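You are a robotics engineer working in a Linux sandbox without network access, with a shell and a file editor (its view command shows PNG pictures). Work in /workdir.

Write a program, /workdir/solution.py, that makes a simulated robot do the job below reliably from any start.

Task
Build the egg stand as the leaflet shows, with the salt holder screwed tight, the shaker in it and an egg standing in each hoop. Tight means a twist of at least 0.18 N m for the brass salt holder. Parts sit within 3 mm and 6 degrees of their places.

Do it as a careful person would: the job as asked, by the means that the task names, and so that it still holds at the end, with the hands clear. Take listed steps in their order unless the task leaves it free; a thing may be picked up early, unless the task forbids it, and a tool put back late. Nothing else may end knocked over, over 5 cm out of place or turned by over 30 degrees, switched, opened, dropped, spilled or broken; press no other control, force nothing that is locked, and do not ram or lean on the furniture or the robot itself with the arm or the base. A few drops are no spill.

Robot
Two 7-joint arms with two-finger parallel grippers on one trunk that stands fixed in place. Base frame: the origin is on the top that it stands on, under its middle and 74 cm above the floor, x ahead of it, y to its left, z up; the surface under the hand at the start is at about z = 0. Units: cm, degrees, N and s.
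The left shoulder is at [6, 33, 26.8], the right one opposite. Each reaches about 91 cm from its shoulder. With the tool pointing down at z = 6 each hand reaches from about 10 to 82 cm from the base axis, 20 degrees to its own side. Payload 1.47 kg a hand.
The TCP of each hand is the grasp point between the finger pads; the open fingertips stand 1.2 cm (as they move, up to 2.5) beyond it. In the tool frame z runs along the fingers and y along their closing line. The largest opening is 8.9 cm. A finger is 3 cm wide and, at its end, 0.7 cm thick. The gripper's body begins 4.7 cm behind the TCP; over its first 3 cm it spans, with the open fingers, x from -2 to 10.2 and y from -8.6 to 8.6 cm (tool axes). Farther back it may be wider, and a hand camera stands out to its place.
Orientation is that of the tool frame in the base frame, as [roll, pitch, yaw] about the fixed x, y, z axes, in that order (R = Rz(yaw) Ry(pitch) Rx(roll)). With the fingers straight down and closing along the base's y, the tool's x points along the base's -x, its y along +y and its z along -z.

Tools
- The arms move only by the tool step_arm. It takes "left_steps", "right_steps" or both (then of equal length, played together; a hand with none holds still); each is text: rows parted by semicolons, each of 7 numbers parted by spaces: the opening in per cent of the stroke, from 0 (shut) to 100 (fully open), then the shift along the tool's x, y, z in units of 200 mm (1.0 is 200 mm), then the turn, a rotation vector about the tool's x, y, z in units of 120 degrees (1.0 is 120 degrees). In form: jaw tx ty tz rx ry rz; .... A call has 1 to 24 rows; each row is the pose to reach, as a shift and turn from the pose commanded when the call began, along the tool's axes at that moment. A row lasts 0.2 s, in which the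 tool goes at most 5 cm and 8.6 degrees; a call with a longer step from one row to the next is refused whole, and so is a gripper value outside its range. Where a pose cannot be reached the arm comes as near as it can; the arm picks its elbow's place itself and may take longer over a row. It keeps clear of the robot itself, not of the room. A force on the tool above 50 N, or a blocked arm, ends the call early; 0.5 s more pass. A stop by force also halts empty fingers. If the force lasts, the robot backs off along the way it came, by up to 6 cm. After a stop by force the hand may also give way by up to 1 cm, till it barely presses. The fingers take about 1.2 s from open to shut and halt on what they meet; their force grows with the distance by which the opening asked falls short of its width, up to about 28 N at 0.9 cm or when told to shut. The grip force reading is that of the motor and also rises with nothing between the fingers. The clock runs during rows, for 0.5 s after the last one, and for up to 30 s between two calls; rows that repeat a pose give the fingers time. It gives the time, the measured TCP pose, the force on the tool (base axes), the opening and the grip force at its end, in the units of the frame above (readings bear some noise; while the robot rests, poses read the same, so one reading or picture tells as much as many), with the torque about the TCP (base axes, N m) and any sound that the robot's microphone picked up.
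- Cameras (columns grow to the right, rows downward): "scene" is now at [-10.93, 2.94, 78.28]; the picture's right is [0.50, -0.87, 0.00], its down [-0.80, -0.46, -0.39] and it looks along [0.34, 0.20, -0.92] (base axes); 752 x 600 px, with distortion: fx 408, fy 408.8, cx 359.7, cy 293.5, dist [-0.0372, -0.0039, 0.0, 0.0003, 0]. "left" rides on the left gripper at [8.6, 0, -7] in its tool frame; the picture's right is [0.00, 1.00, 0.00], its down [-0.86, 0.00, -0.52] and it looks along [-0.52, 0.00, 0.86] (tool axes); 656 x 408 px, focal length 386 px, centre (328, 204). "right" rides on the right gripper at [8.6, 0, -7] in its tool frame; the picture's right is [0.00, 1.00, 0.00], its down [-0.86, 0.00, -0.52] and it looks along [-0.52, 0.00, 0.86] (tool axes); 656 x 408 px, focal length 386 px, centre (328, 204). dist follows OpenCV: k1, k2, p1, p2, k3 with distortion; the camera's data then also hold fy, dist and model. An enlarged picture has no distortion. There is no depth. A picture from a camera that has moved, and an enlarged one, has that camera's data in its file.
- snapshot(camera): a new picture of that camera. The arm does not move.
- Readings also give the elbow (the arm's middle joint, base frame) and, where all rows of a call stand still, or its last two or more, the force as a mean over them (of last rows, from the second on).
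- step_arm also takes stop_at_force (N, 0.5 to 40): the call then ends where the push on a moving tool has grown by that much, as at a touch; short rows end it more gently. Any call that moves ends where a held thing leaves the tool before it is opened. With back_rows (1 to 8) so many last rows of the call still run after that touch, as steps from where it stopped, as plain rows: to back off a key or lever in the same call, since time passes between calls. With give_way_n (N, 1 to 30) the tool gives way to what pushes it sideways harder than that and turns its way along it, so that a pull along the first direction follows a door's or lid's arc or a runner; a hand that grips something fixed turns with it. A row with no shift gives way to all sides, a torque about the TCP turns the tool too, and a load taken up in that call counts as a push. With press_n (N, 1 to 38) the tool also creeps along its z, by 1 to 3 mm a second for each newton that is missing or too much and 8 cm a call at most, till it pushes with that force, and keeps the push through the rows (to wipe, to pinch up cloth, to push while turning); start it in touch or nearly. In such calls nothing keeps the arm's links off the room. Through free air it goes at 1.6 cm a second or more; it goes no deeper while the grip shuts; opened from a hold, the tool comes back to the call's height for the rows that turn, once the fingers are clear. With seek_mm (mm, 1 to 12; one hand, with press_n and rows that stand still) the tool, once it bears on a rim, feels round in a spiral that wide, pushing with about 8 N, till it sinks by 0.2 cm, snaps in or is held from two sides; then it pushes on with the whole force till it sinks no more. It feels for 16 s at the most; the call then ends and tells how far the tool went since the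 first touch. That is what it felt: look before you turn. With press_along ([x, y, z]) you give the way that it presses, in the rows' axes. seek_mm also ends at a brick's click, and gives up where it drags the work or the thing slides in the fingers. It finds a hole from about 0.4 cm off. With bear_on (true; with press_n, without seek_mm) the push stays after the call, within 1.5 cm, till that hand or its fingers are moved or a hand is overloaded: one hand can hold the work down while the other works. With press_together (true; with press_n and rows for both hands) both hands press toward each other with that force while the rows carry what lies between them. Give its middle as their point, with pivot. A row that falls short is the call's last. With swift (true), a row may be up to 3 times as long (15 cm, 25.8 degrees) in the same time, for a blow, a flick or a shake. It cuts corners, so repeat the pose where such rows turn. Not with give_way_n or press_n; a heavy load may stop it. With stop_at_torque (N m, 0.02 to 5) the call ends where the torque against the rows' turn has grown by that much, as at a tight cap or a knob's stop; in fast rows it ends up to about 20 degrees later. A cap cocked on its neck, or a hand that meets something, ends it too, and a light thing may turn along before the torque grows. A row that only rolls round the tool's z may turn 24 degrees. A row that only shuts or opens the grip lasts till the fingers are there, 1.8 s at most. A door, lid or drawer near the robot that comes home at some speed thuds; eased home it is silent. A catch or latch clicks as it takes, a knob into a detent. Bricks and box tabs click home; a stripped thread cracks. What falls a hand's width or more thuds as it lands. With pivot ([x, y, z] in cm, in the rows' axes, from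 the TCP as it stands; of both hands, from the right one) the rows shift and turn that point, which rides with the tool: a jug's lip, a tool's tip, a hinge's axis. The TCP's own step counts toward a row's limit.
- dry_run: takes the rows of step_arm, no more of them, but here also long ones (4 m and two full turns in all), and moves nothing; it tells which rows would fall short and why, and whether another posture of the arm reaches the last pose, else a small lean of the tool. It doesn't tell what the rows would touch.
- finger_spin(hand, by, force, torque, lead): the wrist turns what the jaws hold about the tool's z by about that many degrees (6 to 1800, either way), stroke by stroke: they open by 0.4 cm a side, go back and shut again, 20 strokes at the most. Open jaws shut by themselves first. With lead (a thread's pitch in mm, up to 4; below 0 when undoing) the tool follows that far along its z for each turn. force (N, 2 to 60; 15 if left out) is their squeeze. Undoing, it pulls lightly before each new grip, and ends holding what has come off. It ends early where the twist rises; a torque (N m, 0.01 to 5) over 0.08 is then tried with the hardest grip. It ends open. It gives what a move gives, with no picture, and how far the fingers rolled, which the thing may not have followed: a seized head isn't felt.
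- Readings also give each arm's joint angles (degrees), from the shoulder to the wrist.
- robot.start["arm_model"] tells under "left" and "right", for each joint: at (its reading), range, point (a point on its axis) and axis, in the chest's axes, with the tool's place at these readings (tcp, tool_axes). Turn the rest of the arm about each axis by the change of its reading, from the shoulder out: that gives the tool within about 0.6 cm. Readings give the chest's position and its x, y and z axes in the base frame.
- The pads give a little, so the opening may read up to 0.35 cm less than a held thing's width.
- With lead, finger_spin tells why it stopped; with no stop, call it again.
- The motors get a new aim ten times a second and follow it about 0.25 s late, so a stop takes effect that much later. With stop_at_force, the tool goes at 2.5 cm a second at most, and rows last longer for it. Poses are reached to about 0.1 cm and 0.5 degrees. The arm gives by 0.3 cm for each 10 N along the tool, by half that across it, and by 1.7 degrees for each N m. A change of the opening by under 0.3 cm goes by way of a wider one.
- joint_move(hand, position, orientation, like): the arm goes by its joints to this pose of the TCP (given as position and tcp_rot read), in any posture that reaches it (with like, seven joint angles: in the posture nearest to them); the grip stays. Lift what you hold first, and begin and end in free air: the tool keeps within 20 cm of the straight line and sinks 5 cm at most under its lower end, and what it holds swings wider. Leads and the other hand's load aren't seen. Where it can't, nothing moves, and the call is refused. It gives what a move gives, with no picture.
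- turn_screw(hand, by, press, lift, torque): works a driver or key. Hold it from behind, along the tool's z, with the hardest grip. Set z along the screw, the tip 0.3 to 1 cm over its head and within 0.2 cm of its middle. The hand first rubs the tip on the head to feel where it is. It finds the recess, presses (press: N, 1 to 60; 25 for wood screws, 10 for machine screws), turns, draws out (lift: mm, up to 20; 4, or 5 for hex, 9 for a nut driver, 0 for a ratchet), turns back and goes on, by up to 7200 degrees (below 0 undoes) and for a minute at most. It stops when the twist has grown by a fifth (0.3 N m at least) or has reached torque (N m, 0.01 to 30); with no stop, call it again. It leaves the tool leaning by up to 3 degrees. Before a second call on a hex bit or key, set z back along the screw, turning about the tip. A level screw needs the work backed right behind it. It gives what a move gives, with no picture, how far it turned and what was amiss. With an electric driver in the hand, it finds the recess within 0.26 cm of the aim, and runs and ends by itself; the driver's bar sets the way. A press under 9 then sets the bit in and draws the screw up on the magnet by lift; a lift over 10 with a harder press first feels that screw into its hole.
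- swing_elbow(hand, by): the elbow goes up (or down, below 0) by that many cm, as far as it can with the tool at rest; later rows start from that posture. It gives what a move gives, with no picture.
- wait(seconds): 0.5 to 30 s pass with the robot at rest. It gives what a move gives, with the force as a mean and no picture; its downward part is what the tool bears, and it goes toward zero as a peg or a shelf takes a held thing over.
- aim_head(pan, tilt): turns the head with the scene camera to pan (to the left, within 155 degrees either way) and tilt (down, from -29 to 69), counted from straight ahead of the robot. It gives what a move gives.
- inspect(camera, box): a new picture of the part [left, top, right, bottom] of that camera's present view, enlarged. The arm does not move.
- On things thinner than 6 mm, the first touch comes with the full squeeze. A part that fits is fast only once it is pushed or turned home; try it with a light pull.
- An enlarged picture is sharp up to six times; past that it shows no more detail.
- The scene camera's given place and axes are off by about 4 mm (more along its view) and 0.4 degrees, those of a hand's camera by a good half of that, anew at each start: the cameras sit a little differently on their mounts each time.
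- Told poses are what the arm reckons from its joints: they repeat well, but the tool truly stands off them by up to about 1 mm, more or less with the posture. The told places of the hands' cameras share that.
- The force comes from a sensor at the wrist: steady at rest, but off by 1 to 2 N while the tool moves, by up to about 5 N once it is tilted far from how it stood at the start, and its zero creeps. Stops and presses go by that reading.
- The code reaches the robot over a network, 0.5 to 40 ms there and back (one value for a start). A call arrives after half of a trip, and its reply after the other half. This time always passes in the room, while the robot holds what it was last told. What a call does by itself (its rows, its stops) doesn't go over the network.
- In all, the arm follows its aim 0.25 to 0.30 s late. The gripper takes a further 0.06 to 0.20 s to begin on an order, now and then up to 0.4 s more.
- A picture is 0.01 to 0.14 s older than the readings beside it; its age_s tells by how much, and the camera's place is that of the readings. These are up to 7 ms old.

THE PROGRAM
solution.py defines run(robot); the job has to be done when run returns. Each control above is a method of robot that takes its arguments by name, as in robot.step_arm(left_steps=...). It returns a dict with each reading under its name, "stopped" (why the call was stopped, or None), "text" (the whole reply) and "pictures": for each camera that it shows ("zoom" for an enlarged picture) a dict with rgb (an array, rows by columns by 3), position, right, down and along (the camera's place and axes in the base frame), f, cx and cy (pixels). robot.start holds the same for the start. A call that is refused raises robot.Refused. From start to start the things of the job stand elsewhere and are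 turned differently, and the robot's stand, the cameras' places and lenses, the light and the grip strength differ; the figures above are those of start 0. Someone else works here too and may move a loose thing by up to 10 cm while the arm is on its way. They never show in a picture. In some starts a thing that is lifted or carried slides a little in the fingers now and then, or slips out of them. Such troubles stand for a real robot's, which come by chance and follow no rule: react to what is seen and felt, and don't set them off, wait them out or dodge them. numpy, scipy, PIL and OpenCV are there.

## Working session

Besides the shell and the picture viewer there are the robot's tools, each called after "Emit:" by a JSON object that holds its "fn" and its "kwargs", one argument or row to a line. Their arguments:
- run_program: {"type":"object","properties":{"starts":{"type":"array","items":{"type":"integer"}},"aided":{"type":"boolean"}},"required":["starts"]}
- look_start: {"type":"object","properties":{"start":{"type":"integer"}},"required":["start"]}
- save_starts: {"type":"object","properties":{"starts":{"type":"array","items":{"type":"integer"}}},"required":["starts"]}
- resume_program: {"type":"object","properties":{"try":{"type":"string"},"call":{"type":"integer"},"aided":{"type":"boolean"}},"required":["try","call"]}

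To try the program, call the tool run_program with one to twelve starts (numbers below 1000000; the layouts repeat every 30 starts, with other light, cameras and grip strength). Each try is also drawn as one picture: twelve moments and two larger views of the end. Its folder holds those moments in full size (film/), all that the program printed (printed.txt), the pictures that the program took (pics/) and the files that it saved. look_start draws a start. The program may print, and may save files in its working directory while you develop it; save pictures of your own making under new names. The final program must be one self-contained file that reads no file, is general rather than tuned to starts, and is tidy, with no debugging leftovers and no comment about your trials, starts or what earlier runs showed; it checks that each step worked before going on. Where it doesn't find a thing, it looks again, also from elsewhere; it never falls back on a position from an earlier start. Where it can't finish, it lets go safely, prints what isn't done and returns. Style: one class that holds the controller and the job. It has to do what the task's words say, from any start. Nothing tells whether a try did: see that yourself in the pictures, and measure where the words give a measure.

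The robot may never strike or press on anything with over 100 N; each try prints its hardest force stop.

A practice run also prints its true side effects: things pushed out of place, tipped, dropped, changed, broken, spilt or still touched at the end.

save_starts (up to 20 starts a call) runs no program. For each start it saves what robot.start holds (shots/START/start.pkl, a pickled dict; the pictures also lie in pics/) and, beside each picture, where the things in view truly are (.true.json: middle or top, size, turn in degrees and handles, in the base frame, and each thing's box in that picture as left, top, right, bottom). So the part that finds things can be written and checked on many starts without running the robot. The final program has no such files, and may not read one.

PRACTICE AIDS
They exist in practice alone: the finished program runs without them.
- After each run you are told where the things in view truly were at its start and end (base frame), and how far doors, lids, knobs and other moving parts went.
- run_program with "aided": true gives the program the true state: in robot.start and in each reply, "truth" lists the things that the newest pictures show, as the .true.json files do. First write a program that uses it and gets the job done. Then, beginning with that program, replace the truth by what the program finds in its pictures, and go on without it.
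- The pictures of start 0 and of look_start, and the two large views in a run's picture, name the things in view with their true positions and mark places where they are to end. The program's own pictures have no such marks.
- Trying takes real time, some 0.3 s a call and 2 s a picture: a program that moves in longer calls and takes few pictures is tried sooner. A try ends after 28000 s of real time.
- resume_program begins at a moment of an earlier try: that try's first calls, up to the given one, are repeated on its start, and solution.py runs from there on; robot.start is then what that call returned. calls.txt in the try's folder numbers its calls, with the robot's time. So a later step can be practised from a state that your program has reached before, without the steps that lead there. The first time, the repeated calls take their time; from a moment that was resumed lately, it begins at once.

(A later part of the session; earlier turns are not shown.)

Emit:
{"fn": "run_program", "kwargs": {
  "starts": [150,160,141,143,146,149,152,158],
  "aided": true
}}

```text
start 150: the program ran to its end; ended at 886 s after 461 calls; force stops 0; side effects: none; picture: runs/030_start150/film.png
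truly, at the start (base frame, cm): egg stand foot middle [24.3, 9.6, 6.5], turned -88.0 degrees; egg carrier middle [24.4, -9.0, 0.9], turned 178.0 degrees; long black stem middle [6.5, 10.5, 2.3], turned -70.0 degrees; blue salt shaker middle [11.2, -2.1, 3.2], turned -179.0 degrees; boiled egg middle [20.5, 20.8, 2.9], turned 166.0 degrees; boiled egg middle [24.6, 50.9, 2.9], turned -1.0 degrees; boiled egg middle [-1.3, 18.8, 2.9], turned 107.0 degrees; boiled egg middle [10.6, 52.2, 2.9], turned -107.0 degrees; boiled egg middle [7.2, 44.8, 2.9], turned -36.0 degrees; brass salt holder middle [9.8, -12.1, 1.8], turned -61.0 degrees; egg stand leaflet middle [48.7, 18.8, 13.3], turned -91.0 degrees; pulp egg flat middle [22.0, 38.0, 0.9], turned -90.0 degrees
truly, at the end (base frame, cm): egg stand foot middle [24.3, 9.6, 6.5], turned -89.0 degrees; short brass stem middle [24.2, 9.6, 3.9], turned -43.0 degrees; egg carrier middle [24.2, 9.6, 6.5], turned 171.0 degrees; long black stem middle [24.3, 9.6, 9.7], turned -31.0 degrees; blue salt shaker middle [24.2, 9.6, 16.8], turned -151.0 degrees; boiled egg middle [22.0, 15.4, 7.7], turned 60.0 degrees; boiled egg middle [20.3, 4.8, 7.7], turned -136.0 degrees; boiled egg middle [26.5, 3.8, 7.7], turned 91.0 degrees; boiled egg middle [18.1, 10.5, 7.7], turned 10.0 degrees; boiled egg middle [28.1, 14.4, 7.7], turned 150.0 degrees; boiled egg middle [30.3, 8.6, 7.7], turned -155.0 degrees; brass salt holder middle [24.3, 9.6, 13.8], turned -92.0 degrees; peg board middle [16.0, -63.5, 1.0], turned -90.0 degrees; beer tap leaflet middle [51.9, -66.0, 13.3], turned -90.0 degrees
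Setback: the carrier slipped out of the fingers.
Setback: the black stem slipped out of the fingers.
Setback: the holder slipped out of the fingers.
The egg stand is built.

start 160: the program ran to its end; ended at 1108 s after 585 calls; force stops 0; side effects: none; picture: runs/030_start160/film.png
truly, at the start (base frame, cm): egg stand foot middle [40.2, 27.3, 6.5], turned 102.0 degrees; short brass stem middle [23.6, 29.9, 1.7], turned -105.0 degrees; egg carrier middle [39.9, 7.2, 0.9], turned -102.0 degrees; long black stem middle [20.9, 22.1, 2.3], turned 148.0 degrees; blue salt shaker middle [21.9, 15.8, 3.2], turned 114.0 degrees; boiled egg middle [34.0, 41.0, 2.9], turned -98.0 degrees; boiled egg middle [27.6, 23.9, 2.9], turned 46.0 degrees; boiled egg middle [49.0, 53.3, 2.9], turned 179.0 degrees; boiled egg middle [33.7, 67.5, 2.9], turned -46.0 degrees; brass salt holder middle [17.8, 2.9, 1.8], turned 173.0 degrees; beer tap leaflet middle [61.9, -51.0, 13.3], turned -90.0 degrees; pulp egg flat middle [32.0, 53.0, 0.9], turned -90.0 degrees; egg stand leaflet middle [60.5, 26.8, 13.3], turned -89.0 degrees; yellow scrap tray middle [43.0, -16.0, 1.3], turned -90.0 degrees; worn brown seal middle [33.0, -19.0, 0.4], turned -90.0 degrees; peg board middle [26.0, -48.5, 1.0], turned -90.0 degrees
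truly, at the end (base frame, cm): egg stand foot middle [40.2, 27.3, 6.5], turned 102.0 degrees; short brass stem middle [40.3, 27.3, 3.9], turned -109.0 degrees; egg carrier middle [40.3, 27.3, 6.5], turned -149.0 degrees; long black stem middle [40.2, 27.3, 9.7], turned 24.0 degrees; blue salt shaker middle [40.3, 27.2, 16.8], turned 49.0 degrees; boiled egg middle [35.0, 24.1, 7.7], turned -103.0 degrees; boiled egg middle [34.8, 30.2, 7.7], turned 26.0 degrees; boiled egg middle [45.7, 24.3, 7.7], turned 156.0 degrees; boiled egg middle [40.4, 21.1, 7.7], turned 141.0 degrees; boiled egg middle [40.1, 33.5, 7.7], turned 137.0 degrees; boiled egg middle [45.6, 30.5, 7.7], turned 56.0 degrees; brass salt holder middle [40.2, 27.3, 13.8], turned 147.0 degrees; clear globe middle [23.0, -91.0, 4.6], turned -90.0 degrees
Setback: the black stem slipped out of the fingers.
Setback: the holder slipped out of the fingers.
Setback: the holder is not where it was seen.
Setback: the holder is not where it was seen.
Setback: the shaker slipped out of the fingers.
The egg stand is built.

start 141: the program ran to its end; ended at 949 s after 510 calls; force stops 0; side effects: none; picture: runs/030_start141/film.png
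truly, at the start (base frame, cm): egg stand foot middle [42.2, -15.4, 6.5], turned 175.0 degrees; short brass stem middle [29.1, -12.7, 1.7], turned 114.0 degrees; egg carrier middle [37.2, -35.4, 0.9], turned 57.0 degrees; long black stem middle [29.1, -20.0, 2.3], turned 138.0 degrees; blue salt shaker middle [29.2, -2.4, 3.2], turned 174.0 degrees; boiled egg middle [20.5, -10.3, 2.9], turned -47.0 degrees; boiled egg middle [46.9, -2.7, 2.9], turned -16.0 degrees; boiled egg middle [35.2, -0.8, 2.9], turned 8.0 degrees; boiled egg middle [52.9, 15.2, 2.9], turned 24.0 degrees; boiled egg middle [14.4, 12.3, 2.9], turned -11.0 degrees; brass salt holder middle [19.2, -45.5, 1.8], turned 43.0 degrees; pulp egg flat middle [32.0, 13.0, 0.9], turned -90.0 degrees; egg stand leaflet middle [61.9, -13.0, 13.3], turned -90.0 degrees
truly, at the end (base frame, cm): egg stand foot middle [38.4, -10.4, 6.5], turned 177.0 degrees; short brass stem middle [38.5, -10.4, 3.9], turned 128.0 degrees; egg carrier middle [38.5, -10.4, 6.5], turned 120.0 degrees; long black stem middle [38.5, -10.4, 9.7], turned 122.0 degrees; blue salt shaker middle [29.2, -2.4, 3.2], turned 174.0 degrees; boiled egg middle [17.4, 0.9, 2.9], turned 169.0 degrees; boiled egg middle [20.5, -10.3, 2.9], turned -47.0 degrees; boiled egg middle [46.9, -2.7, 2.9], turned -16.0 degrees; boiled egg middle [35.2, -0.8, 2.9], turned 8.0 degrees; boiled egg middle [52.9, 15.2, 2.9], turned 24.0 degrees; boiled egg middle [14.4, 12.3, 2.9], turned -11.0 degrees; brass salt holder middle [42.2, 0.7, 1.9], turned -107.0 degrees; peg board middle [26.0, -88.5, 1.0], turned -90.0 degrees; new red seal middle [25.0, -59.0, 0.4], turned -90.0 degrees; worn brown seal middle [33.0, -59.0, 0.4], turned -90.0 degrees
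Setback: the black stem slipped out of the fingers.
Setback: the holder slipped out of the fingers.
Setback: the holder is not where it was seen.
Setback: the holder can't be taken where it was seen.
Setback: the holder is not where it was seen.
Setback: the holder was not to be seen.
Setback: the holder was not to be seen.
Setback: the holder was not to be seen.
Setback: the holder was not to be seen.
Setback: the holder was not to be seen.
Setback: the holder was not to be seen.
Setback: the holder was not to be seen.
Giving up: the holder could not be fitted.
Not fitted: 1 x holder, 1 x shaker, 6 x egg.

start 143: the program ran to its end; ended at 1054 s after 591 calls; force stops 0; side effects: none; picture: runs/030_start143/film.png
truly, at the start (base frame, cm): egg stand foot middle [36.9, 13.4, 6.5], turned -97.0 degrees; short brass stem middle [35.0, 2.4, 1.7], turned 155.0 degrees; egg carrier middle [41.1, -11.8, 0.9], turned -76.0 degrees; long black stem middle [22.2, 16.8, 2.3], turned -26.0 degrees; blue salt shaker middle [21.8, 24.7, 3.2], turned -34.0 degrees; boiled egg middle [13.7, 43.4, 2.9], turned -134.0 degrees; boiled egg middle [42.7, 25.5, 2.9], turned -43.0 degrees; boiled egg middle [49.7, 52.1, 2.9], turned -73.0 degrees; boiled egg middle [54.9, 40.9, 2.9], turned -146.0 degrees; boiled egg middle [23.0, 1.8, 2.9], turned -15.0 degrees; brass salt holder middle [11.1, -11.3, 1.8], turned 99.0 degrees; egg stand leaflet middle [61.9, 12.0, 13.3], turned -90.0 degrees; pulp egg flat middle [32.0, 38.0, 0.9], turned -90.0 degrees; yellow scrap tray middle [43.0, -31.0, 1.3], turned -90.0 degrees
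truly, at the end (base frame, cm): egg stand foot middle [36.9, 13.5, 6.5], turned -97.0 degrees; short brass stem middle [36.9, 13.5, 3.9], turned 170.0 degrees; egg carrier middle [36.9, 13.5, 6.5], turned -52.0 degrees; long black stem middle [36.9, 13.4, 9.7], turned -104.0 degrees; blue salt shaker middle [36.9, 13.4, 16.8], turned -35.0 degrees; boiled egg middle [30.8, 12.5, 7.7], turned 16.0 degrees; boiled egg middle [43.1, 14.4, 7.7], turned -31.0 degrees; boiled egg middle [39.2, 19.2, 7.7], turned -100.0 degrees; boiled egg middle [33.1, 18.3, 7.7], turned 38.0 degrees; boiled egg middle [40.8, 8.6, 7.7], turned 126.0 degrees; boiled egg middle [34.7, 7.7, 7.7], turned -71.0 degrees; brass salt holder middle [36.9, 13.5, 13.8], turned 122.0 degrees; peg board middle [26.0, -63.5, 1.0], turned -90.0 degrees
Setback: the black stem slipped out of the fingers.
Setback: the holder slipped out of the fingers.
Setback: the shaker slipped out of the fingers.
The egg stand is built.

start 146: the program ran to its end; ended at 1385 s after 672 calls; force stops 0; side effects: none; picture: runs/030_start146/film.png
truly, at the start (base frame, cm): egg stand foot middle [39.2, 4.0, 6.5], turned -177.0 degrees; short brass stem middle [9.2, 3.6, 1.7], turned -59.0 degrees; egg carrier middle [34.3, -16.9, 0.9], turned -54.0 degrees; boiled egg middle [25.3, 19.7, 2.9], turned -65.0 degrees; boiled egg middle [47.5, 43.0, 2.9], turned -53.0 degrees; boiled egg middle [22.2, 10.9, 2.9], turned 77.0 degrees; boiled egg middle [31.5, 33.5, 3.2], turned 52.0 degrees; boiled egg middle [42.4, 15.9, 2.9], turned 20.0 degrees; brass salt holder middle [12.9, -18.6, 1.8], turned 127.0 degrees; pulp egg flat middle [28.1, 34.3, 0.9], turned -95.0 degrees; egg stand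 leaflet middle [61.9, 7.0, 13.3], turned -90.0 degrees
truly, at the end (base frame, cm): egg stand foot middle [39.2, 4.1, 6.5], turned -176.0 degrees; short brass stem middle [39.2, 4.1, 3.9], turned -103.0 degrees; egg carrier middle [39.2, 4.1, 6.5], turned -60.0 degrees; long black stem middle [39.2, 4.1, 9.7], turned -156.0 degrees; blue salt shaker middle [39.2, 4.1, 16.8], turned 102.0 degrees; boiled egg middle [42.3, 9.4, 7.7], turned 5.0 degrees; boiled egg middle [45.4, 4.1, 7.7], turned 34.0 degrees; boiled egg middle [33.0, 4.1, 7.7], turned 100.0 degrees; boiled egg middle [36.1, 9.5, 7.7], turned -121.0 degrees; boiled egg middle [36.1, -1.3, 7.7], turned -66.0 degrees; boiled egg middle [42.3, -1.2, 7.7], turned 11.0 degrees; brass salt holder middle [39.2, 4.1, 13.8], turned -26.0 degrees; peg board middle [26.0, -68.5, 1.0], turned -90.0 degrees
Setback: the carrier slipped out of the fingers.
Setback: the holder slipped out of the fingers.
The egg stand is built.

start 149: the program ran to its end; ended at 1101 s after 588 calls; force stops 0; side effects: none; picture: runs/030_start149/film.png
truly, at the start (base frame, cm): egg stand foot middle [26.8, -1.8, 6.5], turned -91.0 degrees; short brass stem middle [8.8, -14.9, 1.7], turned -145.0 degrees; egg carrier middle [26.7, -24.0, 0.9], turned -63.0 degrees; long black stem middle [8.8, -19.7, 2.3], turned 5.0 degrees; blue salt shaker middle [2.7, -8.6, 3.2], turned 159.0 degrees; boiled egg middle [9.2, 1.4, 2.9], turned -72.0 degrees; boiled egg middle [42.1, 13.9, 2.9], turned -50.0 degrees; boiled egg middle [39.0, 5.9, 2.9], turned 57.0 degrees; boiled egg middle [38.7, -7.8, 2.9], turned -175.0 degrees; boiled egg middle [32.3, 33.9, 2.9], turned -73.0 degrees; boiled egg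 middle [15.4, -8.0, 2.9], turned -121.0 degrees; egg stand leaflet middle [56.9, -8.0, 13.3], turned -90.0 degrees; pulp egg flat middle [27.0, 18.0, 0.9], turned -90.0 degrees
truly, at the end (base frame, cm): egg stand foot middle [26.9, -1.8, 6.5], turned -91.0 degrees; short brass stem middle [26.8, -1.8, 3.9], turned -158.0 degrees; egg carrier middle [26.9, -1.8, 6.5], turned -38.0 degrees; long black stem middle [26.9, -1.8, 9.7], turned -16.0 degrees; blue salt shaker middle [26.9, -1.8, 16.8], turned 154.0 degrees; boiled egg middle [22.0, 2.1, 7.7], turned -31.0 degrees; boiled egg middle [32.7, 0.5, 7.7], turned -40.0 degrees; boiled egg middle [31.8, -5.6, 7.7], turned 20.0 degrees; boiled egg middle [21.2, -4.0, 7.7], turned 135.0 degrees; boiled egg middle [27.8, 4.3, 7.7], turned 6.0 degrees; boiled egg middle [26.0, -8.0, 7.7], turned 96.0 degrees; brass salt holder middle [26.9, -1.8, 13.8], turned -1.0 degrees; peg board middle [21.0, -83.5, 1.0], turned -90.0 degrees; new red seal middle [20.0, -54.0, 0.4], turned -90.0 degrees
solution.py:2055: RuntimeWarning: invalid value encountered in arcsin
  print('CARRY',r and r[0].place,'table' if seats[0].spot is None else '',f'tilt {np.degrees(np.arcsin(tool[2,0])):.0f} yaw {bearing(tool[:,1])-90:.0f} call {s.robot.n}'); return r
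Setback: the black stem slipped out of the fingers.
Setback: the shaker slipped out of the fingers.
Setback: the shaker slipped out of the fingers.
The egg stand is built.

start 152: the program ran to its end; ended at 974 s after 532 calls; force stops 0; side effects: none; picture: runs/030_start152/film.png
truly, at the start (base frame, cm): egg stand foot middle [35.0, 18.4, 6.5], turned -78.0 degrees; short brass stem middle [48.0, 6.8, 1.7], turned -31.0 degrees; egg carrier middle [28.5, -2.3, 0.9], turned -87.0 degrees; long black stem middle [18.2, -18.8, 2.3], turned 149.0 degrees; boiled egg middle [17.3, 48.9, 2.9], turned -94.0 degrees; boiled egg middle [18.4, 31.8, 2.9], turned -156.0 degrees; boiled egg middle [17.0, 18.1, 2.9], turned 64.0 degrees; boiled egg middle [36.1, 31.6, 2.9], turned 100.0 degrees; boiled egg middle [30.3, 56.8, 2.9], turned -24.0 degrees; boiled egg middle [53.0, 45.2, 2.9], turned -150.0 degrees; pulp egg flat middle [32.0, 43.0, 0.9], turned -90.0 degrees; egg stand leaflet middle [61.9, 17.0, 13.3], turned -90.0 degrees
truly, at the end (base frame, cm): egg stand foot middle [35.0, 18.3, 6.5], turned -78.0 degrees; short brass stem middle [35.0, 18.3, 3.9], turned 97.0 degrees; egg carrier middle [35.0, 18.3, 6.5], turned -120.0 degrees; long black stem middle [35.0, 18.3, 9.7], turned -53.0 degrees; blue salt shaker middle [35.0, 18.2, 16.8], turned 112.0 degrees; boiled egg middle [31.9, 12.9, 7.7], turned -96.0 degrees; boiled egg middle [41.2, 18.3, 7.7], turned -176.0 degrees; boiled egg middle [38.1, 23.7, 7.7], turned -72.0 degrees; boiled egg middle [28.8, 18.3, 7.7], turned 66.0 degrees; boiled egg middle [31.9, 23.7, 7.7], turned -3.0 degrees; boiled egg middle [38.1, 13.0, 7.7], turned 50.0 degrees; brass salt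 holder middle [35.0, 18.3, 13.8], turned -38.0 degrees; peg board middle [26.0, -58.5, 1.0], turned -90.0 degrees; clear globe middle [23.0, -101.0, 4.6], turned -90.0 degrees
Setback: the brass stem slipped out of the fingers.
Setback: the stand does not show where it was.
Setback: the black stem slipped out of the fingers.
Setback: the black stem can't be taken where it was seen.
Setback: the holder slipped out of the fingers.
The egg stand is built.

start 158: the program ran to its end; ended at 1415 s after 775 calls; force stops 0; side effects: none; picture: runs/030_start158/film.png
truly, at the start (base frame, cm): egg stand foot middle [37.5, 18.0, 6.5], turned 91.0 degrees; short brass stem middle [23.9, 12.3, 1.7], turned -91.0 degrees; egg carrier middle [34.0, -1.3, 0.9], turned -175.0 degrees; long black stem middle [20.0, 17.2, 2.3], turned -158.0 degrees; blue salt shaker middle [18.7, 33.0, 3.2], turned -147.0 degrees; boiled egg middle [25.7, 28.2, 2.9], turned 136.0 degrees; boiled egg middle [27.7, 37.7, 2.9], turned -132.0 degrees; boiled egg middle [40.4, 47.9, 2.9], turned 73.0 degrees; boiled egg middle [39.4, 30.7, 2.9], turned -142.0 degrees; boiled egg middle [7.8, 57.1, 2.9], turned 98.0 degrees; brass salt holder middle [20.2, -18.4, 1.8], turned -28.0 degrees; pulp egg flat middle [27.0, 48.0, 0.9], turned -90.0 degrees; egg stand leaflet middle [56.9, 22.0, 13.3], turned -90.0 degrees; yellow scrap tray middle [38.0, -21.0, 1.3], turned -90.0 degrees
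truly, at the end (base frame, cm): egg stand foot middle [37.5, 18.0, 6.5], turned 91.0 degrees; short brass stem middle [37.5, 18.0, 3.9], turned -97.0 degrees; egg carrier middle [37.5, 18.0, 6.5], turned 150.0 degrees; long black stem middle [37.5, 18.1, 9.7], turned 142.0 degrees; blue salt shaker middle [37.6, 18.0, 16.8], turned -151.0 degrees; boiled egg middle [37.5, 24.2, 7.7], turned 16.0 degrees; boiled egg middle [32.1, 14.9, 7.7], turned 180.0 degrees; boiled egg middle [32.1, 21.1, 7.7], turned 33.0 degrees; boiled egg middle [42.9, 14.9, 7.7], turned 23.0 degrees; boiled egg middle [42.9, 21.1, 7.7], turned -45.0 degrees; boiled egg middle [37.5, 11.8, 7.7], turned -73.0 degrees; brass salt holder middle [37.5, 18.0, 13.8], turned -16.0 degrees; clear globe middle [18.0, -96.0, 4.6], turned -90.0 degrees; peg board middle [21.0, -53.5, 1.0], turned -90.0 degrees
Setback: the brass stem slipped out of the fingers.
Setback: the stand does not show where it was.
Setback: the black stem slipped out of the fingers.
Setback: the holder slipped out of the fingers.
Setback: the egg is not where it was seen.
Setback: the egg is not where it was seen.
The egg stand is built.
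```

```bash
cd /workdir; awk '/LOOK DROP holder/{f=1} f' runs/030_start141/log.txt | grep -v "^   " | cut -c1-200 | head -24; echo; awk '/LOOK DROP holder/{f=1} f' runs/030_start160/log.txt | grep -v "^   " | cut -c1-200 | head -22
```

```text
LOOK DROP holder [ 21.88 -42.05  13.12] stand [ 38.32 -10.56]
Setback: the holder slipped out of the fingers.
LOOK AGAIN [ 21.15 -42.34   8.95] call 171
noted shake 29,-3 0.91 | holde 24,-51 0.89 t180 | egg 17,1 0.86 | egg 35,-1 0.84 | egg 14,12 0.81 | egg 53,15 0.79 | egg 47,-3 0.74 | egg 20,-10 0.74
PICK holder [ 23.85 -50.62   3.56] right cost 8.6 tilt 60 yaw 16 q [ 52.  60. -70. 119.  15.  89. 125.] cpu 2.2 call 185
STUDY holder [ 23.87 -50.59   1.77] tilt 179.8 err [-0.03 -0.09 -0.03] truetilt 180 score 0.78
PICK holder [ 23.88 -50.58   3.57] right cost 8.5 tilt 60 yaw 14 q [ 50.  61. -70. 117.  16.  91. 125.] cpu 2.2 call 194
sight True holder [ 23.76 -50.58   1.76] tilt 179.8 err [-0.14 -0.08 -0.04] truetilt 180 sup 0.93 score 0.86
CARRY [46.75  4.75  0.  ] table tilt -30 yaw -0 call 211
grip holder [41.77  4.61  9.18] tilt 87.5 err [-0.03 -0.09 -0.02] truetilt 87 moved [-0.09 -0.1  -0.09] turned 2.5 True
grip holder [46.68  4.76  3.62] tilt 89.7 err [-0.02 -0.04  0.02] truetilt 90 moved [ 0.02  0.01 -0.03] turned 0.2 True
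PICK holder [44.93  4.75  2.06] right cost 19.0 tilt -30 yaw -75 q [ 55.  61.   0.  43. -22.  95. -48.] cpu 1.0 call 221
STUDY holder [46.74  4.78  2.04] tilt 90.0 err [ 0.04 -0.02 -0.06] truetilt 90 score 0.80
PICK holder [44.94  4.78  2.04] right cost 19.1 tilt -30 yaw -75 q [ 43.  66.  35.  41. -51. 103. -40.] cpu 0.6 call 230
LOOK SHOVE holder [46.74  4.78  2.04] tilt 90.0 err [ 0.04 -0.02 -0.06] truetilt 90 to [41.79 -0.17] call 233
LOOK AGAIN [43.91  1.95  2.04] call 241
stand foot [ 38.43 -10.52   6.36] tilt 0.0 err [ 0.03 -0.12 -0.14] truetilt 0 yaw 120.2 True [('egg stand', 0, 177.0), ('egg carri', 0, 120.0)]
REVIEW-BAD 3 holder [ 38.19 -10.47  13.57] tilt 0.7 err [ -4.01 -11.17  11.67] truetilt 57 sup 0.16 score 0.00
noted shake 29,-3 0.91 | egg 47,-3 0.91 | egg 17,1 0.86 | egg 35,-1 0.85 | egg 14,12 0.81 | egg 53,15 0.79 | egg 20,-10 0.74
stand foot [ 38.4  -10.56   6.51] tilt 0.0 err [-0.   -0.16  0.01] truetilt 0 yaw 120.3 True [('egg stand', 0, 177.0), ('egg carri', 0, 120.0)]
noted shake 29,-3 0.94 | egg 47,-3 0.92 | egg 20,-10 0.88 | egg 35,-1 0.87 | egg 17,1 0.83 | egg 14,12 0.77 | egg 53,15 0.70 | holde 42,1 0.48
PICK holder [42.4   0.65  0.  ] left cost 1.5 tilt 0 yaw -249 q [ 75.  14. -35. 122.  11.  47. -35.] cpu 0.2 call 270
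SIGHT refuted holder [42.4   0.65  1.8 ] tilt 0.0 err [ 0.2  -0.05 -0.1 ] truetilt 57
Setback: the holder is not where it was seen.

LOOK DROP holder [17.98  2.82 12.83] stand [40.33 27.51]
Setback: the holder slipped out of the fingers.
LOOK AGAIN [17.65  2.88  9.  ] call 185
noted egg 34,41 0.92 | shake 22,16 0.90 | egg 34,67 0.89 | egg 11,48 0.83 | egg 28,24 0.82 | egg 49,53 0.82 | egg 17,33 0.77
stand foot [40.24 27.2   6.38] tilt 0.0 err [ 0.04 -0.1  -0.12] truetilt 0 yaw -28.5 True [('egg stand', 0, 102.0), ('egg carri', 0, -149.0)]
noted egg 28,24 0.95 | shake 22,16 0.88 | egg 11,48 0.87 | egg 34,41 0.86 | egg 49,53 0.86 | egg 34,67 0.86 | egg 16,33 0.76 | holde 19,5 0.51
PICK holder [18.62  4.91 -0.01] right cost 1.8 tilt 0 yaw -248 q [ 72.  -4.   0. 141.  -0.  43. 140.] cpu 0.2 call 212
SIGHT refuted holder [18.62  4.91  1.79] tilt 0.0 err [ 0.12  0.21 -0.11] truetilt 56
Setback: the holder is not where it was seen.
LOOK AGAIN [18.62  4.91  1.79] call 222
noted egg 28,24 0.95 | shake 22,16 0.93 | egg 11,48 0.87 | egg 34,41 0.86 | egg 49,53 0.86 | egg 34,67 0.86 | egg 16,33 0.76
stand foot [40.22 27.21  6.42] tilt 0.0 err [ 0.02 -0.09 -0.08] truetilt 0 yaw -28.5 True [('egg stand', 0, 102.0), ('egg carri', 0, -149.0)]
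noted egg 34,41 0.93 | shake 22,16 0.91 | egg 28,24 0.86 | egg 11,48 0.83 | egg 49,53 0.83 | egg 34,67 0.82 | egg 16,33 0.77 | holde 19,5 0.37
PICK holder [18.7   5.21  0.  ] right cost 1.7 tilt 0 yaw -252 q [ 72.  -3.   0. 140.  -0.  43. 144.] cpu 0.2 call 249
SIGHT refuted holder [18.7   5.21  1.8 ] tilt 0.0 err [ 0.2   0.51 -0.1 ] truetilt 56
Setback: the holder is not where it was seen.
LOOK AGAIN [18.7   5.21  1.8 ] call 259
noted shake 22,16 0.95 | egg 34,41 0.93 | egg 28,24 0.86 | egg 11,48 0.83 | egg 49,53 0.83 | egg 34,67 0.82 | egg 16,33 0.77
stand foot [40.23 27.19  6.4 ] tilt 0.0 err [ 0.03 -0.11 -0.1 ] truetilt 0 yaw -28.5 True [('egg stand', 0, 102.0), ('egg carri', 0, -149.0)]
noted shake 22,16 0.95 | egg 34,67 0.90 | egg 28,24 0.89 | egg 34,41 0.89 | egg 49,53 0.84 | egg 16,33 0.80 | egg 11,48 0.79 | holde 19,5 0.40 t180
PICK holder [18.66  4.73  3.6 ] left cost 7.8 tilt -30 yaw -234 q [ 62.  11.   0. 123.   4.  76.   6.] cpu 2.8 call 283
STUDY holder [18.51  4.52  1.78] tilt 55.7 err [ 0.01 -0.18 -0.12] truetilt 56 score 0.69
```

```bash
cd /workdir; sed -n 1,307p src/d_detect.py
```

```text
# ---------------------------------------------------------------- finding things

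LEAFLET_WIDTH, LEAFLET_DEPTH, LEAFLET_HEIGHT, LEAFLET_LEAN = 42.0, 19.3, 26.5, 14.1
SHOULDERS = np.array([[6.0, 33.0, 0.0], [6.0, -33.0, 0.0]])
MAP_CELL = 0.25
MAP = level_grid(np.arange(-14, 76, MAP_CELL), np.arange(-75, 90, MAP_CELL))
COLOUR_OF = {"egg": "shell", "brass stem": "brass", "holder": "brass", "black stem": "dark", "shaker": "steel",
             "foot": "steel", "carrier": "steel"}


def ramp(x, start, end):
    return np.clip((x - start) / (end - start), 0.0, 1.0)


def disc(outer, inner=-1.0):
    """An averaging kernel on the map: a disc or a ring."""
    steps = np.arange(-int(outer / MAP_CELL), int(outer / MAP_CELL) + 1) * MAP_CELL
    radius = np.hypot(*np.meshgrid(steps, steps))
    kernel = ((radius <= outer) & (radius > inner)).astype(np.float32)
    return kernel / kernel.sum()


def chroma(view):
    """Per pixel: log red over green, log green over blue, log green."""
    level = np.log(cv2.GaussianBlur(view.rgb.astype(np.float32), (0, 0), 1.0) + 4)
    return np.stack([level[..., 0] - level[..., 1], level[..., 1] - level[..., 2], level[..., 1]], -1)


def table_colour(views):
    """The wood's chroma as one camera sees it."""
    points = MAP[::6, ::6].reshape(-1, 3)
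    points = points[(points[:, 0] > 0) & (points[:, 0] < 50)]
    seen = np.concatenate([sample(chroma(v), project(v, points[in_sight(v, points)])) for v in views])
    return np.median(seen[seen[:, 1] > np.median(seen[:, 1]) - 0.15], 0)


def paint(view, wood):
    """Adds to a view how much each pixel looks like each material."""
    red, yellow, level = np.moveaxis(chroma(view) - wood.astype(np.float32), -1, 0)
    hue = cv2.GaussianBlur(red - 0.55 * yellow, (0, 0), 1.0)
    plain = (np.abs(hue) < 0.045) & (np.abs(yellow) < 0.18)
    if plain.mean() > 0.2:
        hue -= np.median(hue[plain])
    table = ramp(np.abs(hue), 0.06, 0.03) * ramp(yellow, -0.22, -0.13) * ramp(yellow, 0.28, 0.16)
    window = (int(7.4 * view.f / view.eye[2]),) * 2
    weight, weighted = (cv2.blur(m, window) for m in (table + 1e-3, table * level))
    light = level - weighted / weight
    view.colours = {
        "table": table * ramp(light, -0.9, -0.6),
        "shell": ramp(hue, 0.025, 0.06) * ramp(hue, 0.3, 0.2) * ramp(yellow, -0.25, -0.15) * ramp(light, -1.2, -0.8),
        "brass": ramp(yellow, 0.14, 0.28) * ramp(hue, 0.06, 0.0) * ramp(red - 0.1 * yellow, -0.05, 0.02),
        "steel": ramp(yellow, -0.11, -0.22) * ramp(hue, 0.16, 0.1),
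        "dark": ramp(light, -0.25, -0.6) * ramp(yellow, 0.35, 0.15) * ramp(hue, 0.15, 0.09)}


def leaflet_corners(leaflet):
    section = [(0, 0), (LEAFLET_DEPTH, 0), (LEAFLET_LEAN, LEAFLET_HEIGHT)]
    corners = [(back, side * LEAFLET_WIDTH / 2, z) for back, z in section for side in (1, -1)]
    return leaflet.origin + np.array(corners) @ leaflet.axes.T


def seen_map(view, colour, z, leaflet=None):
    """One material's share over the map at height z, and where the view shows that map."""
    points = MAP + z * UP
    coarse = in_sight(view, points[::2, ::2]).astype(np.uint8)
    valid = cv2.resize(coarse, MAP.shape[1::-1], interpolation=cv2.INTER_NEAREST) > 0
    pixels = project(view, points)
    if leaflet is not None:
        corners = leaflet_corners(leaflet)
        if np.all((corners - view.eye) @ view.axes[:, 2] > 1.0):
            cover = np.zeros(view.size[::-1], np.float32)
            cv2.fillConvexPoly(cover, cv2.convexHull(project(view, corners).astype(np.int32)), 1.0)
            valid &= sample(cover, pixels) < 0.5
        back, side, _ = np.moveaxis((points - leaflet.origin) @ leaflet.axes, -1, 0)
        valid &= (back < 0) | (np.abs(side) > LEAFLET_WIDTH / 2)
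    return sample(view.colours[colour], pixels) * valid, valid


def peaks(score, least, apart, most):
    """The highest places of a score over the map, as (score, place)."""
    top = (score >= ndimage.maximum_filter(score, int(2 * apart / MAP_CELL) + 1)) & (score > least)
    found = []
    for value, place in sorted(zip(score[top], MAP[top]), key=lambda item: -item[0]):
        if len(found) < most and all(flat_distance(place, other) > apart for _, other in found):
            found.append((float(value), place))
    return found


def on_robot(places):
    near_arm = flat_distance(places[..., None, :], SHOULDERS).min(-1) < 6.5
    return near_arm | (flat_distance(places, np.zeros(3)) < 5.2)


def pooled_map(views, colour, z, leaflet=None):
    shares, valid = (np.array(a) for a in zip(*(seen_map(view, colour, z, leaflet) for view in views)))
    return (shares.sum(0) / valid.sum(0).clip(1)).astype(np.float32), valid.any(0)


def bare_table(views):
    """Where any view shows the table's wood, and where any view looks at all."""
    shares, valid = (np.array(a) for a in zip(*(seen_map(view, "table", 0.0) for view in views)))
    return shares.max(0), valid.any(0)


def find_leaflet(views, near):
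    """The leaflet nearest to a place, found by its lower front edge and two ends."""
    bare, seen = bare_table(views)
    signed = ((0.5 - bare) * seen).astype(np.float32)
    steps = np.arange(-100, 101) * MAP_CELL
    grid = level_grid(steps, steps)
    best = (0.0, None)
    for yaw in np.arange(-20.0, 21.0, 2.0):
        back, side, _ = np.moveaxis(grid @ turn(yaw * UP), -1, 0)
        inside = (back > 0) & (back < 3) & (np.abs(side) < LEAFLET_WIDTH / 2)
        around = (back > -2) & (back < 3) & (np.abs(side) < LEAFLET_WIDTH / 2 + 2) & ~inside
        score = cv2.filter2D(signed, -1, (inside / inside.sum() - around / around.sum()).astype(np.float32))
        for value, place in peaks(score * (flat_distance(MAP, near) < 42), 0.5, 10.0, 1):
            if value > best[0]:
                best = (value, Record(origin=place, axes=turn(yaw * UP)))
    return best[1]


def candidates(views, kind, leaflet):
    """Places on the table where the colours suggest a part of this kind, each with a yaw."""
    part, colour = PARTS[kind], COLOUR_OF[kind]
    if kind == "foot":
        share, _ = pooled_map(views, colour, 0.5, leaflet)
        score = cv2.filter2D(share, -1, disc(6.4)) - cv2.filter2D(share, -1, disc(8.2, 7.1))
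        return [(place, 0.0) for _, place in peaks(score * ~on_robot(MAP), 0.35, 6.0, 3)]
    if kind == "carrier":
        share, _ = pooled_map(views, colour, HOOP_HEIGHT, leaflet)
        hoop = cv2.filter2D(share, -1, disc(HOOP_OUTER, HOOP_INNER)) - cv2.filter2D(share, -1, disc(1.3))
        yaws = np.arange(0.0, 60.0, 3.0)
        scores = np.array([np.mean([np.roll(hoop, -np.round(p[:2] / MAP_CELL).astype(int), (0, 1))
                                    for p in HOOP_PLACES @ turn(yaw * UP).T], 0) for yaw in yaws])
        return [(place, yaws[scores[(slice(None), *map_cell(place))].argmax()])
                for _, place in peaks(scores.max(0), 0.15, 6.0, 2)]
    found = []
    for view in views:
        share, valid = seen_map(view, colour, part.height / 2, leaflet)
        score = (cv2.filter2D(share, -1, disc(0.9 * part.radius))
                 - cv2.filter2D(share, -1, disc(2 * part.radius + 0.8, 1.4 * part.radius + 0.4)))
        found += peaks(score * valid * ~on_robot(MAP), 0.3, part.radius, 8 if kind == "egg" else 4)
    places = []
    for _, place in sorted(found, key=lambda item: -item[0]):
        if all(flat_distance(place, other) > 0.8 * part.radius for other in places):
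            places.append(place)
    return [(place, 0.0) for place in places[:20 if kind == "egg" else 8]]


def map_cell(places):
    cells = np.round((places[..., :2] - MAP[0, 0, :2]) / MAP_CELL).astype(int)
    return tuple(np.moveaxis(cells.clip(0, np.array(MAP.shape[:2]) - 1), -1, 0))


def middle_of(thing):
    return thing.origin + thing.axes[:, 2] * PARTS[thing.kind].height / 2


def tilt_of(thing):
    return float(angle_between(thing.axes[:, 2], UP))


def outline(thing, eye, count=32):
    """Points all round a thing's outline as seen from eye, and the outward direction at each."""
    r, h = PARTS[thing.kind].bodies[0].profile.T
    ways = heading(np.arange(25) * 15.0 + 7.0) @ shortest_turn(UP, middle_of(thing) - eye).T
    local = ways @ thing.axes
    corner = np.argmax(np.outer(flat_distance(local, np.zeros(3)), r) + np.outer(local[:, 2], h), 1)
    points = thing.origin + (unit(local * [1, 1, 0]) * r[corner, None] + UP * h[corner, None]) @ thing.axes.T
    gone = np.append(0.0, np.cumsum(np.linalg.norm(np.diff(points + 0.4 * ways, axis=0), axis=1)))
    even = np.linspace(0.0, gone[-1], count, endpoint=False)
    return (np.stack([np.interp(even, gone, column) for column in a.T], 1) for a in (points, ways))


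def probes(view, thing):
    """Pixels inside a thing's outline and pixels just outside it; None if it is mostly out of sight."""
    if thing.kind == "carrier":
        ring, tops = heading(np.arange(12) * 30.0), HOOP_PLACES[:, None] + HOOP_HEIGHT * UP
        inner, outer = (thing.origin + (tops + radius * ring).reshape(-1, 3) @ thing.axes.T
                        for radius in ((HOOP_INNER + HOOP_OUTER) / 2, HOOP_INNER - 0.6))
    else:
        points, ways = outline(thing, view.eye)
        inner, outer = np.concatenate([points - 0.35 * ways, (points[::2] + points.mean(0)) / 2]), points + 0.45 * ways
    shown = [in_sight(view, points) for points in (inner, outer)]
    if shown[0].mean() < (0.2 if len(view.blocked_by) else 0.5) or shown[1].mean() < 0.2:
        return None
    return project(view, inner[shown[0]]), project(view, outer[shown[1]])


def likeness(views, thing, shifts=np.zeros((1, 3)), apart=True):
    """How well the colours bear a thing out (0 to 1), for each shift of it; apart, they must end at its outline."""
    scores = []
    for view in views:
        pixels, share = probes(view, thing), view.colours[COLOUR_OF[thing.kind]]
        if pixels is not None:
            moves = (project(view, middle_of(thing) + shifts) - project(view, middle_of(thing)))[:, None]
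            inside, around = (sample(share, p + moves).mean(1) for p in pixels)
            scores.append(inside - apart * around)
    return np.mean(scores, 0).clip(0) if scores else np.zeros(len(shifts))


def moved(thing, shift=np.zeros(3), twist=np.zeros(3)):
    """A thing turned about its middle by a rotation vector, and shifted."""
    middle, rotation = middle_of(thing), turn(twist)
    origin = middle + shift + rotation @ (thing.origin - middle)
    return Record(**{**vars(thing), "origin": origin, "axes": rotation @ thing.axes})


def flipped(thing):
    return moved(thing, twist=180.0 * thing.axes[:, 0])


def resting_poses(kind, place, yaw):
    """The ways a part can rest with its middle over a place: standing first, then lying or upside down."""
    part = PARTS[kind]
    poses = [(turn(yaw * UP), part.height / 2)]
    if kind not in ("foot", "carrier"):
        lean = {"egg": 93.0}.get(kind, 90.0)
        ways = np.arange(0.0, 180.0 if "stem" in kind else 360.0, 30.0)
        poses += [(turn(way * UP) @ turn([0.0, lean, 0.0]), part.radius) for way in ways]
    if kind == "holder":
        poses.append((turn([180.0, 0.0, 0.0]), part.height / 2))
    return [Record(kind=kind, origin=np.array([*place[:2], z]) - axes[:, 2] * part.height / 2, axes=axes)
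            for axes, z in poses]


def settle(views, thing, reach, free=False):
    """Fits a resting thing to the views and scores it; it keeps its height and lean unless free."""
    part = PARTS[thing.kind]
    spin = 10.0 if thing.kind == "carrier" or 5.0 < tilt_of(thing) < 175.0 else 0.0
    spread = [1.0, 1.0, 0.5, 20.0, 20.0, 20.0] if free else [1.0, 1.0, 0.08, 0.0, 0.0, spin]
    origin, axes, support = fit_shape(views, part.bodies, thing.origin, thing.axes, spread, reach,
                                      pivot=part.height / 2)
    seen = Record(kind=thing.kind, origin=origin, axes=axes, support=support, studied=False)
    seen.score = math.sqrt(support) * float(likeness(views, seen)[0])
    return seen


def locate(views, poses, span=1.5):
    """The best fit among some poses of a part, each slid over the table by up to span; None if none shows."""
    steps = np.linspace(-span, span, 13)
    shifts = np.stack(np.meshgrid(steps, steps, [0.0]), -1).reshape(-1, 3)
    scores = np.array([likeness(views, pose, shifts) for pose in poses])
    scores[0] += 0.05
    order = [i for i in np.argsort(-scores.max(1))[:3] if scores[i].max() > max(0.3, scores.max() - 0.15)]
    fits = {i: settle(views, moved(poses[i], shifts[scores[i].argmax()]), 0.2 + span / 6) for i in order}
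    return fits[max(fits, key=lambda i: fits[i].score + 0.05 * (i == 0))] if fits else None


def examine(views, thing):
    """The pose of a thing that may lean any way, from close views."""
    leans = [np.eye(3)] + [turn(way * UP) @ turn([0.0, lean, 0.0])
                           for lean in (35.0, 65.0, 90.0, 120.0, 150.0) for way in range(0, 360, 45)]
    middle, half = middle_of(thing), PARTS[thing.kind].height / 2
    poses = [thing] + [Record(kind=thing.kind, origin=middle - half * axes[:, 2], axes=axes) for axes in leans]
    shifts = np.stack(np.meshgrid(*[np.linspace(-1.2, 1.2, 7)] * 3), -1).reshape(-1, 3)
    scores = np.array([likeness(views, pose, shifts) for pose in poses])
    starts = [thing] + [moved(poses[i], shifts[scores[i].argmax()]) for i in np.argsort(-scores.max(1))[:3]]
    best = max((settle(views, pose, 0.6, free=True) for pose in starts), key=lambda fit: fit.score)
    if thing.kind != "carrier":
        both = [settle(views, pose, 0.3, free=True) for pose in (best, flipped(best))]
        best = max(both, key=lambda fit: sum(settle([view], fit, 0.15, free=True).score for view in views))
    return flipped(best) if "stem" in thing.kind and tilt_of(best) > 90.0 else best


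def blank_out(view, things):
    """Takes some things' pixels out of a view's colours."""
    for thing in things:
        points, ways = outline(thing, view.eye)
        if np.all((points - view.eye) @ view.axes[:, 2] > 1.0):
            for share in view.colours.values():
                cv2.fillConvexPoly(share, project(view, points + 0.3 * ways).astype(np.int32), 0.0)


def recognise(views, kind, place, yaw):
    """The best resting pose of this kind of part near a place; None if the views deny it."""
    poses, showing, denials = resting_poses(kind, place, yaw), [], 0
    for view in views:
        pixels = probes(view, poses[0])
        if pixels is not None:
            share, table = (sample(view.colours[colour], pixels[0]).mean() for colour in (COLOUR_OF[kind], "table"))
            showing += [(share, view)] * bool(share > 0.25)
            denials += table > 0.85 and share < 0.1
    if denials >= len(showing):
        return None
    return locate([view for _, view in sorted(showing, key=lambda item: -item[0])[:3]], poses)


def overlap(a, b):
    """Whether two sightings claim the same room."""
    room = sum(min(PARTS[thing.kind].radius, 2.2) for thing in (a, b))
    return flat_distance(middle_of(a), middle_of(b)) < 0.8 * room


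def find_things(views, kinds, leaflet):
    """All likely parts of these kinds in painted views, the surest first. Those far from the leaflet count less."""
    found = [recognise(views, kind, place, yaw) for kind in kinds for place, yaw in candidates(views, kind, leaflet)]
    found, things = [thing for thing in found if thing is not None], []
    for thing in found if leaflet is not None else ():
        thing.score *= ramp(abs((middle_of(thing) - leaflet.origin) @ leaflet.axes[:, 1]), 62.0, 48.0)
    for thing in sorted(found, key=lambda thing: -thing.score):
        if thing.score > 0.25 and not any(overlap(thing, other) for other in things):
            things.append(thing)
    return things
```

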